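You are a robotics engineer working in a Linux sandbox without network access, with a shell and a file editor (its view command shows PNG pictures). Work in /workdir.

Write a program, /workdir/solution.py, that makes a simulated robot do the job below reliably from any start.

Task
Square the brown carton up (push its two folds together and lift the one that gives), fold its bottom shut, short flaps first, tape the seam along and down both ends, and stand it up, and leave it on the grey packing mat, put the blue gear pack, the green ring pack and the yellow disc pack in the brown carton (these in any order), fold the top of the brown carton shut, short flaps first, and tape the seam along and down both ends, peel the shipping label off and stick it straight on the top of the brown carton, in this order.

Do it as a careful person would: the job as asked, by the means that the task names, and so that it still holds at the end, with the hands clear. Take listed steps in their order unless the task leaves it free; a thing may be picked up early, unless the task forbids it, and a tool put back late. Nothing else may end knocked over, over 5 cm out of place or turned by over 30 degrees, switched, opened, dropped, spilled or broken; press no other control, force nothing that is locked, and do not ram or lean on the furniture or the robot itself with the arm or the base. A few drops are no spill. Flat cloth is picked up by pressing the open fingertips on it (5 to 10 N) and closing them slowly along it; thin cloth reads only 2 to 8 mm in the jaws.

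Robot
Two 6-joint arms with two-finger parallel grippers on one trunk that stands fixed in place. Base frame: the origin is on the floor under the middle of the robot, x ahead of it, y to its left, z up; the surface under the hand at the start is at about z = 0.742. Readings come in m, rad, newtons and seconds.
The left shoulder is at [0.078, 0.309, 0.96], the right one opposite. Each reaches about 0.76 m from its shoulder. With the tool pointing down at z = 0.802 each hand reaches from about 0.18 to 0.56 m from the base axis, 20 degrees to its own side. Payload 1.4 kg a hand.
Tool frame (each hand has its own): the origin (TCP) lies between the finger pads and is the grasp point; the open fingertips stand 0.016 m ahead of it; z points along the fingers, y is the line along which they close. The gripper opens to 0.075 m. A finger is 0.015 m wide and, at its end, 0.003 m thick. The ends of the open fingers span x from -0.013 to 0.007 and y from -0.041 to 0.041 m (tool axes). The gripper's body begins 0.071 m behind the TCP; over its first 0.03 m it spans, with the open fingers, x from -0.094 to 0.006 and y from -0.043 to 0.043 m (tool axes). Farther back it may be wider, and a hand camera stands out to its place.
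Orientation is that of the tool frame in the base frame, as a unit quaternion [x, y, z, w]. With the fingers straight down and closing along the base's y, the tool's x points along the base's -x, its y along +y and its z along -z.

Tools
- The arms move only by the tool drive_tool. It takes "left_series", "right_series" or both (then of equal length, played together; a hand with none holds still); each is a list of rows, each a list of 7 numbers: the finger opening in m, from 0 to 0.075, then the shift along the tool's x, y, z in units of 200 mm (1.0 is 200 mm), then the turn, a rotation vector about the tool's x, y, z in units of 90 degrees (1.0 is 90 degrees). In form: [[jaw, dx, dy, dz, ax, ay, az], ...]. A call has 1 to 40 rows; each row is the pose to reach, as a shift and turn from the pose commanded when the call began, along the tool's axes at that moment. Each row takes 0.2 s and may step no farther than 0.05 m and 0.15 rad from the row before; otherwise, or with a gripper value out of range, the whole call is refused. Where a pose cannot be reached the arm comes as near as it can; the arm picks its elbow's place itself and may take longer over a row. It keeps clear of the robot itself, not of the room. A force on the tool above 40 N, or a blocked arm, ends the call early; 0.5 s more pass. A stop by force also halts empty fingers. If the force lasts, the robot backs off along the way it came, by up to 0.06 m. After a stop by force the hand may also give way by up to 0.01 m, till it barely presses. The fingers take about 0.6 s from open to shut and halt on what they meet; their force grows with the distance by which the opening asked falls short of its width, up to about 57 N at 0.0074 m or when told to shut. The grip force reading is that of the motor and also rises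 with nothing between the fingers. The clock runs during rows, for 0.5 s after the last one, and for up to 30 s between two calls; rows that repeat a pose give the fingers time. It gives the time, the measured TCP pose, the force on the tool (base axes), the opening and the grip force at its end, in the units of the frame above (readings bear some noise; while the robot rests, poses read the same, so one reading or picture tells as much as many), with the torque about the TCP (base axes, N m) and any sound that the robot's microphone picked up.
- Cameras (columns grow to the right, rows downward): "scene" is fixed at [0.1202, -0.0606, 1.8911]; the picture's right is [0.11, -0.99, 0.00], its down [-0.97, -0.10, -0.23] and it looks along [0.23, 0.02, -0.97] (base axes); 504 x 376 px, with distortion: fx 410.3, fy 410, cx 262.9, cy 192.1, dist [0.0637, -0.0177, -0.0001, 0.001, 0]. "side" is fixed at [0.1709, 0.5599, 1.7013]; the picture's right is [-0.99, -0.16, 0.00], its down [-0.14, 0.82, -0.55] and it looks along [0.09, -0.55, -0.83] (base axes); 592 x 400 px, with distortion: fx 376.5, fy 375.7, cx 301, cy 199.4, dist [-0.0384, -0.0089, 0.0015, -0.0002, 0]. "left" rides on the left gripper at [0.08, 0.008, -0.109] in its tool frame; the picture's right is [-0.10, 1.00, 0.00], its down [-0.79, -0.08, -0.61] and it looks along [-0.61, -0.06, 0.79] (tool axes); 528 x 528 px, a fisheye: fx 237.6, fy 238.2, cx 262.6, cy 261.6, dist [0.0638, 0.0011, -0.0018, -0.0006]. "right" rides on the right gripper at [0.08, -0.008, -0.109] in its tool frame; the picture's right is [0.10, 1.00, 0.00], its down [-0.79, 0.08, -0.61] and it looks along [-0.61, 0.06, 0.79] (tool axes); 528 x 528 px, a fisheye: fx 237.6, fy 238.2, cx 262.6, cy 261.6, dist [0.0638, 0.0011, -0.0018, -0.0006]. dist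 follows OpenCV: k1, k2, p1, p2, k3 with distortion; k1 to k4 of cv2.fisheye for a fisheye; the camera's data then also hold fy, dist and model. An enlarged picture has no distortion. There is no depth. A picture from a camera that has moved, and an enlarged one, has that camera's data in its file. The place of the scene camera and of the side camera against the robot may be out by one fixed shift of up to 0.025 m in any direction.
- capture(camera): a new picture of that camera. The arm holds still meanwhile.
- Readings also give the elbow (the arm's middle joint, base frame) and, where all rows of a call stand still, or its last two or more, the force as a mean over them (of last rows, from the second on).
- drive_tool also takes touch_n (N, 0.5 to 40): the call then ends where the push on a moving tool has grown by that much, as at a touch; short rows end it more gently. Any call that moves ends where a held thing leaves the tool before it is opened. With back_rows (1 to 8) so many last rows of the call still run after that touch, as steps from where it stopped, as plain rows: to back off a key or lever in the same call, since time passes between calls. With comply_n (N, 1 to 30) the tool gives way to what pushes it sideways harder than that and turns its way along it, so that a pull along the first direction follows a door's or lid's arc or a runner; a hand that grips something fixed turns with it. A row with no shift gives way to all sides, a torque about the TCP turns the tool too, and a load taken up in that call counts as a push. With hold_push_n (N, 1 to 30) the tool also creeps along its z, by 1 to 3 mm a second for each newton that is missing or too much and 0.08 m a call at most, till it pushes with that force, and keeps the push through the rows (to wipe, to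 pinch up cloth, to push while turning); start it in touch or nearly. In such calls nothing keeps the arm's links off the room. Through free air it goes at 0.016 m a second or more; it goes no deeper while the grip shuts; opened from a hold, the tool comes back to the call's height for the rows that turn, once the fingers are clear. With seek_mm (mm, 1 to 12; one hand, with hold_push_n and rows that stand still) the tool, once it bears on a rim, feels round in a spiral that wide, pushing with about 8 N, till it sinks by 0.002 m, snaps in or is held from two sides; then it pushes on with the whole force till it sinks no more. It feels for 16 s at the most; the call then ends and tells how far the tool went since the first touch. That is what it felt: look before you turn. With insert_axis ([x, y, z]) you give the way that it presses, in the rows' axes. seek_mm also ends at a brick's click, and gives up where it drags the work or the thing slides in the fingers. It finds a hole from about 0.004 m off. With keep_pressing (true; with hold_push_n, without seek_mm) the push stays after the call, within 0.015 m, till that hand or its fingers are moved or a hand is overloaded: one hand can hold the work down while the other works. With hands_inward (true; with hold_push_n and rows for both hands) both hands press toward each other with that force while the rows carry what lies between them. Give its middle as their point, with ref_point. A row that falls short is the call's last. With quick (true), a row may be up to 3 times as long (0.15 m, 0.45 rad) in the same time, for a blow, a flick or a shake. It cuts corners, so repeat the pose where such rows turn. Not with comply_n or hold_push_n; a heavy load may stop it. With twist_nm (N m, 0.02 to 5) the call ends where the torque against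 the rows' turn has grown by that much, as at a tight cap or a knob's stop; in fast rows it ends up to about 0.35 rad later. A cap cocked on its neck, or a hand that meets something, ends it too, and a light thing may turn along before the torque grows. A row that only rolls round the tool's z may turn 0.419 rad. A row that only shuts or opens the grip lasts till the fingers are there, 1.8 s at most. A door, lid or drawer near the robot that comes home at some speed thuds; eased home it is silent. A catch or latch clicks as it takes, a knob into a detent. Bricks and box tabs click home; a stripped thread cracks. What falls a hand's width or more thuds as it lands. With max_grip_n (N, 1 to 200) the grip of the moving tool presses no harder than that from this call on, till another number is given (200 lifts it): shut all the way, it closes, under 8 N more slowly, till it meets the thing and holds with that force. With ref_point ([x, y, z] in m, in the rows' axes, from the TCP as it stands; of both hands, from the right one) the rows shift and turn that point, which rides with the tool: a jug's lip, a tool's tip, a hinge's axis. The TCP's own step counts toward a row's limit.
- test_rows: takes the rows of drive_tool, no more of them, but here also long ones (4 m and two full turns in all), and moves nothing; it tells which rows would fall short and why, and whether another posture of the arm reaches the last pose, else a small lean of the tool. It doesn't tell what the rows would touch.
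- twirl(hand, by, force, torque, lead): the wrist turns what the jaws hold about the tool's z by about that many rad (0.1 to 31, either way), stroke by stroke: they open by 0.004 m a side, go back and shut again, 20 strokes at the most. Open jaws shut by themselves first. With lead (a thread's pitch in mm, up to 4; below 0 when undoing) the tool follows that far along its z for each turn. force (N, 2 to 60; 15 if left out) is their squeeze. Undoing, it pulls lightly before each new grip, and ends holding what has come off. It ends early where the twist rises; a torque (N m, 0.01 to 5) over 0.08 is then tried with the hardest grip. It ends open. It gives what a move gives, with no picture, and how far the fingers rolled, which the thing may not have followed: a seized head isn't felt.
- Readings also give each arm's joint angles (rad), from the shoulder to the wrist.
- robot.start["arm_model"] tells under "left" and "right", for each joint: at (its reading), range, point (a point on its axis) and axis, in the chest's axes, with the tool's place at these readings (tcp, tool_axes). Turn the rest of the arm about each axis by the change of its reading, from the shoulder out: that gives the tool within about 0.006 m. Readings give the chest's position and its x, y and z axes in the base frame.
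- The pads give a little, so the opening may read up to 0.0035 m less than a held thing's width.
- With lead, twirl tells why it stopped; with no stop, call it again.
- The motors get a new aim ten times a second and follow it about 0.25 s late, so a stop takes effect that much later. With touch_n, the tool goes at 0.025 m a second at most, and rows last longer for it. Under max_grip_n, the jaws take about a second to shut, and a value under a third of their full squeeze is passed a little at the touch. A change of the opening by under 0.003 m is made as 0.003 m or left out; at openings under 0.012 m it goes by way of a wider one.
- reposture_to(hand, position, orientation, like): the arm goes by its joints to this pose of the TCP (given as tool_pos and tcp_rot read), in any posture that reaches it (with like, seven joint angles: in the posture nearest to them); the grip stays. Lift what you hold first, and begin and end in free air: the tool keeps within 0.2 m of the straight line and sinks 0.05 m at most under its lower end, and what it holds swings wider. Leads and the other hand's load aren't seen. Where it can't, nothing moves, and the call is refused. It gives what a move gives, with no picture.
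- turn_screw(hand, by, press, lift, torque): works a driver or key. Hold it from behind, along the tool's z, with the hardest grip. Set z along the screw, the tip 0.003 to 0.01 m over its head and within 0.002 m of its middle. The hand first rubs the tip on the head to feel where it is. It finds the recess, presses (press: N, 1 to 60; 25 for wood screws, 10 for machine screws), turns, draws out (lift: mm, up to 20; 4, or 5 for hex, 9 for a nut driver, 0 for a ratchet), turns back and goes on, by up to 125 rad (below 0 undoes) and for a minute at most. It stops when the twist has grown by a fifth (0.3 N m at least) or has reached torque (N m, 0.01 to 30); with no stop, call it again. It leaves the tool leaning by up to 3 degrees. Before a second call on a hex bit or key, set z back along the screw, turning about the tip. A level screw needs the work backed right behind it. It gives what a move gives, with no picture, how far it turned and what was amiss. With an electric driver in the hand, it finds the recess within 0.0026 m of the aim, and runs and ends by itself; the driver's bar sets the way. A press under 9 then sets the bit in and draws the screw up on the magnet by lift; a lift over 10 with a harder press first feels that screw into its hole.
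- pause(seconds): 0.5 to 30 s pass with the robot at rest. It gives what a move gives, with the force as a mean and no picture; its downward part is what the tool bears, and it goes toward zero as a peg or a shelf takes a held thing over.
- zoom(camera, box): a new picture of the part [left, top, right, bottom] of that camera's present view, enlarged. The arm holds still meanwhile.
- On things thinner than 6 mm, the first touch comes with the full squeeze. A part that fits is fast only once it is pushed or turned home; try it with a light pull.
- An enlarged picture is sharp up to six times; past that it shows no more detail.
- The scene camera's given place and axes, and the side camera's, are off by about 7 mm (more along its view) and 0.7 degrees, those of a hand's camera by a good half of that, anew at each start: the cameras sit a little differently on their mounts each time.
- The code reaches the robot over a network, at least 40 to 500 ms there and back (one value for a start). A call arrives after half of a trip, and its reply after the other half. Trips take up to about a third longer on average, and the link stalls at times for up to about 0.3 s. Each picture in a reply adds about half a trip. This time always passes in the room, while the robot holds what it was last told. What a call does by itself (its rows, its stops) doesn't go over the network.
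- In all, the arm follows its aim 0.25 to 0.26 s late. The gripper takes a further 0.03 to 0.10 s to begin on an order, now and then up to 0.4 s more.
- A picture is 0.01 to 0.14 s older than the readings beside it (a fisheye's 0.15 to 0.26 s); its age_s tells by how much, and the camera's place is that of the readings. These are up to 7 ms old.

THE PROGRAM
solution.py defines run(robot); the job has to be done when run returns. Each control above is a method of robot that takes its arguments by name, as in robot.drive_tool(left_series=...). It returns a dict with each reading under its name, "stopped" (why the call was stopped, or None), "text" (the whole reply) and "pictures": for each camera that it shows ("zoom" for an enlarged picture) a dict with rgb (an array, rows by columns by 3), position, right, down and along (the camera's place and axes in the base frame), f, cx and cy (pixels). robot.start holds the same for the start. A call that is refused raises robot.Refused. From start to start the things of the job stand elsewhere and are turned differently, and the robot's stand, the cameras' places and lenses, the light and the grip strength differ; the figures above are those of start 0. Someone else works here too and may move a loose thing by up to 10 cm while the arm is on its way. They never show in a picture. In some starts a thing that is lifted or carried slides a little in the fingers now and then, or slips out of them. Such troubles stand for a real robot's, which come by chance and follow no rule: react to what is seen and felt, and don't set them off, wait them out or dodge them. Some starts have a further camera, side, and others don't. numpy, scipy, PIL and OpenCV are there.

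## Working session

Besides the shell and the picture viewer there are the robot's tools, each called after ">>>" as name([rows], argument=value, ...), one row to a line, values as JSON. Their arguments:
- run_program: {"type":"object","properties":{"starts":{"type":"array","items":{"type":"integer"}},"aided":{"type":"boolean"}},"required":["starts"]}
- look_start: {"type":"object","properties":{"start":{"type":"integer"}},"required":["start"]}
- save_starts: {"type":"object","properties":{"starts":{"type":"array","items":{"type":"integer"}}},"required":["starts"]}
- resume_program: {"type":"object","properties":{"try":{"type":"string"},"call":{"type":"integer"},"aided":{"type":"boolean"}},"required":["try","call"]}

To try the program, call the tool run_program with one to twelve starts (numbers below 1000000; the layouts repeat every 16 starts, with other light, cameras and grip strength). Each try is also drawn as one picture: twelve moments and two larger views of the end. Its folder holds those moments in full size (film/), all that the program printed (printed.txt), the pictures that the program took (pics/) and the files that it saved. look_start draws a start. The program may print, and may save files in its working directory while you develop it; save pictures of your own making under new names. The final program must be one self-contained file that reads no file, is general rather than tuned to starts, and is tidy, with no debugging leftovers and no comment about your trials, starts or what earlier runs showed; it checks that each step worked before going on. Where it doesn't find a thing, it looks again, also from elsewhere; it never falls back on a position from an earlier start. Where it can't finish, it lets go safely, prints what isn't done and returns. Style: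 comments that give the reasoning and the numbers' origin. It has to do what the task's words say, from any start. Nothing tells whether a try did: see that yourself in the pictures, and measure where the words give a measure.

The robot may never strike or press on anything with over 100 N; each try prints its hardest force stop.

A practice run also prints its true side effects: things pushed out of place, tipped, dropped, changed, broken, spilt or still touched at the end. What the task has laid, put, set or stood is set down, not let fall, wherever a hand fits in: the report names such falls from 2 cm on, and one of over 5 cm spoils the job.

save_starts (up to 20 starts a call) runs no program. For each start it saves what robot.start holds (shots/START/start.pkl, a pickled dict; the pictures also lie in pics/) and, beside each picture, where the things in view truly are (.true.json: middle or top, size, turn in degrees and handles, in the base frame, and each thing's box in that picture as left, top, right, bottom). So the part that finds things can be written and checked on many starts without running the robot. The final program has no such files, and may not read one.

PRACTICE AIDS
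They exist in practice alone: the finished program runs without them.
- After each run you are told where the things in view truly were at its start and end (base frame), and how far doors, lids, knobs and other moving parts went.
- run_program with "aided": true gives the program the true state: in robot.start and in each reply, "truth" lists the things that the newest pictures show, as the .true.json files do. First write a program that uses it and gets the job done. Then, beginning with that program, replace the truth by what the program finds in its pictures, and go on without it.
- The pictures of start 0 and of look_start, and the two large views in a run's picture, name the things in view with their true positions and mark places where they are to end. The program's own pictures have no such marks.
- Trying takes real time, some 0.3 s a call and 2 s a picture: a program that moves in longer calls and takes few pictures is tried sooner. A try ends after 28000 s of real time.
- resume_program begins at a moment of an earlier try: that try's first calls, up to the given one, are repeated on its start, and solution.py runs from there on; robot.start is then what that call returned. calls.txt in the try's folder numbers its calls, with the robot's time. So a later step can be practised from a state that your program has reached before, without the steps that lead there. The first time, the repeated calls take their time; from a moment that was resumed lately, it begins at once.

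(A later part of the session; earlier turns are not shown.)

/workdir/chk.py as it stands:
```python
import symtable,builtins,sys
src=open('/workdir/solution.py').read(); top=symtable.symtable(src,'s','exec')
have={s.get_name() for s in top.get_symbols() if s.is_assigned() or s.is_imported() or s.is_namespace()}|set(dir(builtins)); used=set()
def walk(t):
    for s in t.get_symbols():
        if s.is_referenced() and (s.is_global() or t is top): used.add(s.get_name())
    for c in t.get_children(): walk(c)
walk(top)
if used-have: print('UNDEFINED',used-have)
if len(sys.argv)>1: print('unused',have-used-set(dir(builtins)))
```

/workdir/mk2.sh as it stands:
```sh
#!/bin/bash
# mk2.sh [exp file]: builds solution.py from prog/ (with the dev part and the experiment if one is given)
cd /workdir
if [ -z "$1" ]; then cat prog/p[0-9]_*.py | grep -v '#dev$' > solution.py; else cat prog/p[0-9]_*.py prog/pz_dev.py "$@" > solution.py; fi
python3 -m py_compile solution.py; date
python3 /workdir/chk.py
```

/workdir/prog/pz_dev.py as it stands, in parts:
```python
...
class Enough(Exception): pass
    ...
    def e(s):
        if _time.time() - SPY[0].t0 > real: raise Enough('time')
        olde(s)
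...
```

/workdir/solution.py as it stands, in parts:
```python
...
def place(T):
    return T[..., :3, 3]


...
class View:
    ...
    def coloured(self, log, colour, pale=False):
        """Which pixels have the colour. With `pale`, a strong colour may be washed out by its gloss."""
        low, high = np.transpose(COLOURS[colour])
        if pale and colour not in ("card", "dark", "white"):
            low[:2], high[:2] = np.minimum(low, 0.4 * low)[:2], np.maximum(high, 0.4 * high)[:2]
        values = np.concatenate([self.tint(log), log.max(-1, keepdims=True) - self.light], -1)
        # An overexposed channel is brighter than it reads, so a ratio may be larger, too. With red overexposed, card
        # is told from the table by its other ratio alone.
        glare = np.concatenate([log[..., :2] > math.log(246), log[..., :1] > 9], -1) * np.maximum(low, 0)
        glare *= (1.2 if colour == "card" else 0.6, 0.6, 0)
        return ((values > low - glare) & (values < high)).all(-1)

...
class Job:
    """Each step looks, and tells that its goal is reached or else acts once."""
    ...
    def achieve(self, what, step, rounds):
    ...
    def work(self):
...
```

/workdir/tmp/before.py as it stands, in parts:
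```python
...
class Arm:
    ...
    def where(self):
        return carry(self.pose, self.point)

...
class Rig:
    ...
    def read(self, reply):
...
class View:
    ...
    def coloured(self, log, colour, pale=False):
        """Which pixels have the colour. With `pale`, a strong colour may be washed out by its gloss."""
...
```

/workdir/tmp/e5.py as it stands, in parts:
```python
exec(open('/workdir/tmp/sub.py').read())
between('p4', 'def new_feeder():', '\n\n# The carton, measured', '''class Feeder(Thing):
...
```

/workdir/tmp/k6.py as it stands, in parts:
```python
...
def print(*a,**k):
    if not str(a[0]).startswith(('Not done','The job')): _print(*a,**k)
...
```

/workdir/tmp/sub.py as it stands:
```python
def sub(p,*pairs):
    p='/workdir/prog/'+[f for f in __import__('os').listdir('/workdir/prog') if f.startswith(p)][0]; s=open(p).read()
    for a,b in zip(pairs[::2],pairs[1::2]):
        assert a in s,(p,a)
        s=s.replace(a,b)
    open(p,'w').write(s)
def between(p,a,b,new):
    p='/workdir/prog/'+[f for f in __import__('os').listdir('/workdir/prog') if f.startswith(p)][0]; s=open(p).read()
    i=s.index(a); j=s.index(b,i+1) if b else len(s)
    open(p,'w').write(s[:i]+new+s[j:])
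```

View /workdir/tmp/m.png

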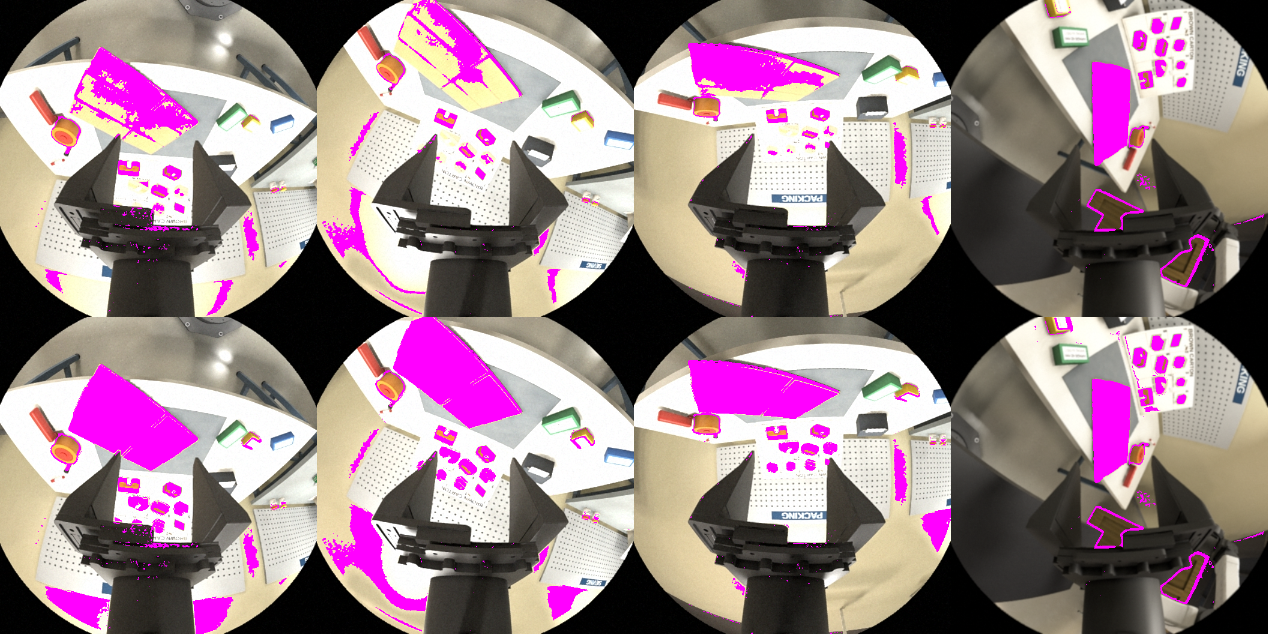

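```bash
cd /workdir; python3 - <<'E'
exec(open('/workdir/tmp/sub.py').read())
sub('p3','''        # An overexposed channel is brighter than it reads, so a ratio may be larger, too. With red overexposed, card
        # is told from the table by its other ratio alone.
''','''        # An overexposed channel is brighter than it reads, so a ratio may be larger, too. With red overexposed, card
        # is told from the table by its other ratio alone, where that is well within its range.
''','''        glare *= (1.2 if colour == "card" else 0.6, 0.6, 0)
''','''        glare *= np.where((colour == "card") & (values[..., 1:2] > 0.26), 1.2, 0.6)
''')
E
./mk2.sh; python3 - <<'E'
import glob, json, numpy as np, cv2
from PIL import Image
A,B={}, {}
exec(open('/workdir/tmp/before.py').read(),A); exec(open('/workdir/solution.py').read(),B)
out=[]
for s in (177,178,179,180,181,184,186,187):
    d=[]
    for f in sorted(glob.glob('runs/117_start%d/pics/*t.png'%s))[::(2 if s==180 else 12)]:
        rgb=np.array(Image.open(f))[...,:3]; v=A['View'](dict(rgb=rgb,cx=262.,cy=262.,f=238.),np.eye(4))
        a=v.coloured(v.log,'card'); b=B['View'].coloured(v,v.log,'card'); d.append(((a!=b).sum(),f,a!=b,rgb))
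        for c in ('yellow','red','white','dark','orange'):
            assert (v.coloured(v.log,c,True)==B['View'].coloured(v,v.log,c,True)).all()
    n,f,m,rgb=max(d,key=lambda e:e[0]); o=rgb[...,::-1].copy(); o[m]=(255,0,255); out.append(cv2.resize(o,None,fx=.6,fy=.6)); print(s,n,end=' | ')
print(B['View'].coloured(v,v.log[5,5],'card'), B['View'].coloured(v,v.log[5],'card').shape)
cv2.imwrite('tmp/m.png',np.vstack([np.hstack(out[:4]),np.hstack(out[4:])]))
E
```

```text
177 66 | 178 6 | 179 2 | 180 15794 | 181 0 | 184 1 | 186 38 | 187 44 | False (528,)
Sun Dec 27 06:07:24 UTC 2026
```

View /workdir/tmp/m.png

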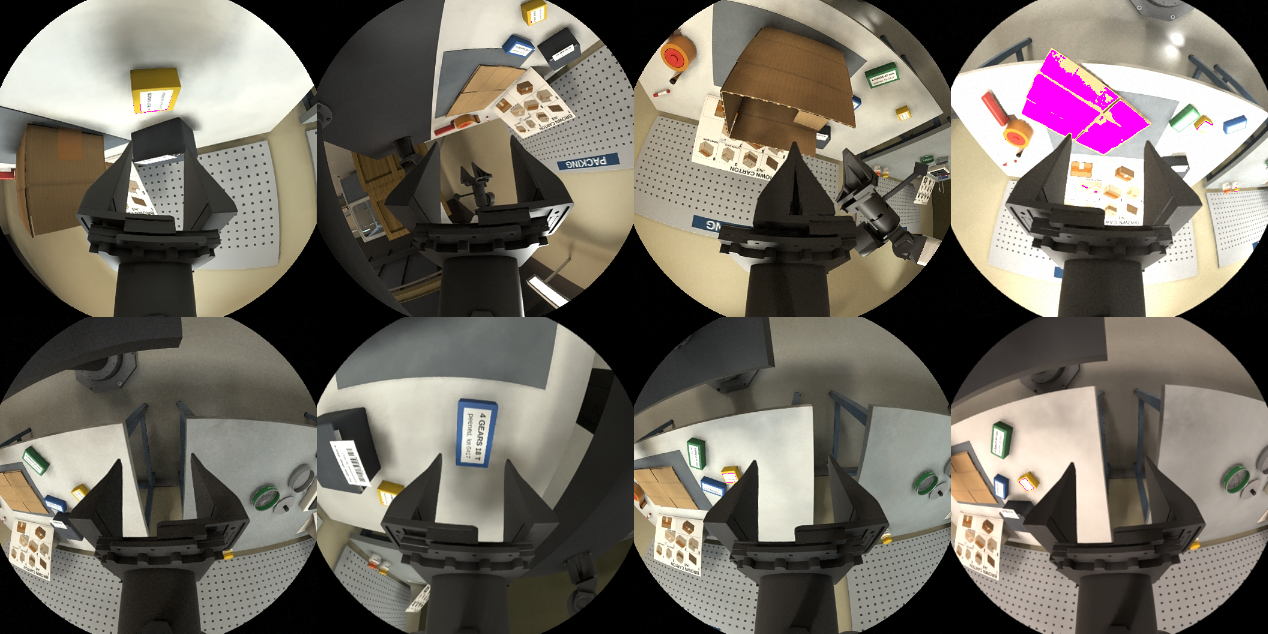

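```bash
cd /workdir; ./mk2.sh; cp solution.py final_120.py; cat >> solution.py <<'E'


def run(robot):
    job = Job(robot)
    if "truth" not in robot.start:
        return job.work()
    print(job.achieve("find the things", job.survey, 2), place(job.rig.mat).round(3), round(job.carton.share, 2),
          place(job.carton.foot).round(3), round(job.carton.yaw, 1), round(job.feeder.share, 2))
E
```

```text
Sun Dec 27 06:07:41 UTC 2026
```

>>> run_program(starts=[180], aided=true)

```text
start 180: the program ran to its end; ended at 57 s after 31 calls; force stops 0; side effects: none; picture: runs/120_start180/film.png
truly, at the start (base frame, m): grey packing mat top [0.585, -0.25, 0.742], turned -90.0 degrees; blue gear pack middle [0.452, 0.23, 0.754], turned -51.0 degrees; brown carton inside top [0.528, -0.231, 0.82], turned -126.0 degrees; green ring pack middle [0.476, 0.001, 0.756], turned 156.0 degrees; yellow disc pack middle [0.484, 0.089, 0.754], turned 75.0 degrees; shipping label middle [0.686, 0.073, 0.815], turned -78.0 degrees; brown carton back bottom flap middle [0.405, -0.327, 0.753], turned to 0.0 degrees (shut 90.0, open 0.0); brown carton right bottom flap middle [0.387, -0.358, 0.746], turned to -0.0 degrees (shut 90.0, open 0.0); brown carton front bottom flap middle [0.492, -0.205, 0.744], turned to 0.0 degrees (shut 90.0, open 0.0); brown carton left bottom flap middle [0.516, -0.179, 0.75], turned to 0.0 degrees (shut 90.0, open 0.0); brown carton back wall middle [0.477, -0.379, 0.753], turned to 178.0 degrees (shut 90.0, open 0.0); brown carton right wall middle [0.456, -0.408, 0.746], turned to 2.0 degrees (shut 90.0, open 0.0); brown carton left wall middle [0.585, -0.229, 0.75], turned to 2.0 degrees (shut 90.0, open 0.0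); brown carton back top flap middle [0.549, -0.431, 0.753], turned to 0.0 degrees (shut 90.0, open 0.0); brown carton right top flap middle [0.525, -0.457, 0.746], turned to -0.0 degrees (shut 90.0, open 0.0); brown carton front top flap middle [0.636, -0.309, 0.744], turned to 0.0 degrees (shut 90.0, open 0.0)
truly, at the end (base frame, m): brown carton middle [0.564, -0.257, 0.744], turned -126.0 degrees; grey packing mat top [0.585, -0.25, 0.742], turned -90.0 degrees; blue gear pack middle [0.452, 0.23, 0.754], turned -51.0 degrees; brown carton inside top [0.528, -0.231, 0.82], turned -126.0 degrees; green ring pack middle [0.476, 0.001, 0.756], turned 156.0 degrees; yellow disc pack middle [0.484, 0.089, 0.754], turned 75.0 degrees; shipping label middle [0.686, 0.073, 0.815], turned -78.0 degrees; label feeder middle [0.745, 0.086, 0.777], turned -78.0 degrees; red tape gun middle [0.569, -0.591, 0.769], turned 10.0 degrees; brown carton right top flap middle [0.525, -0.457, 0.746], turned to -0.0 degrees (shut 90.0, open 0.0); brown carton right wall middle [0.456, -0.408, 0.746], turned to 2.0 degrees (shut 90.0, open 0.0); brown carton back top flap middle [0.549, -0.431, 0.753], turned to 0.0 degrees (shut 90.0, open 0.0); brown carton left bottom flap middle [0.516, -0.179, 0.75], turned to 0.0 degrees (shut 90.0, open 0.0); brown carton back wall middle [0.477, -0.379, 0.753], turned to 178.0 degrees (shut 90.0, open 0.0); brown carton right bottom flap middle [0.387, -0.358, 0.746], turned to -0.0 degrees (shut 90.0, open 0.0); brown carton back bottom flap middle [0.405, -0.327, 0.753], turned to 0.0 degrees (shut 90.0, open 0.0)
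truly, parts that move: brown carton back bottom flap turns from 90 (shut) to 0 (open) degrees: 0 at the start, 0 to 0 on the way, 0 at the end; brown carton right bottom flap turns from 90 (shut) to 0 (open) degrees: -0 at the start, -0 to -0 on the way, -0 at the end; brown carton front bottom flap turns from 90 (shut) to 0 (open) degrees: 0 at the start, 0 to 0 on the way, 0 at the end; brown carton left bottom flap turns from 90 (shut) to 0 (open) degrees: 0 at the start, 0 to 0 on the way, 0 at the end; brown carton back wall turns from 90 (shut) to 0 (open) degrees: 178 at the start, 178 to 178 on the way, 178 at the end; brown carton right wall turns from 90 (shut) to 0 (open) degrees: 2 at the start, 2 to 2 on the way, 2 at the end; brown carton left wall turns from 90 (shut) to 0 (open) degrees: 2 at the start, 2 to 2 on the way, 2 at the end; brown carton back top flap turns from 90 (shut) to 0 (open) degrees: 0 at the start, 0 to 0 on the way, 0 at the end
True [ 0.583 -0.244  0.742] 0.52 [ 0.518 -0.313  0.742] -124.7 0.66
```

```bash
cd /workdir; cp final_120.py solution.py; python3 -c "import solution; print(solution.run)"; python3 chk.py x; grep -nE "note\(|watch\(|report\(|mark\(|peeled\(|STOP|truth|open\(|#dev" solution.py; tail -4 solution.py; diff final_117.py solution.py | grep -c '^[<>]'
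```

```text
<function run at 0x7f29905b5da0>
unused {'run'}


def run(robot):
    Job(robot).work()
61
```

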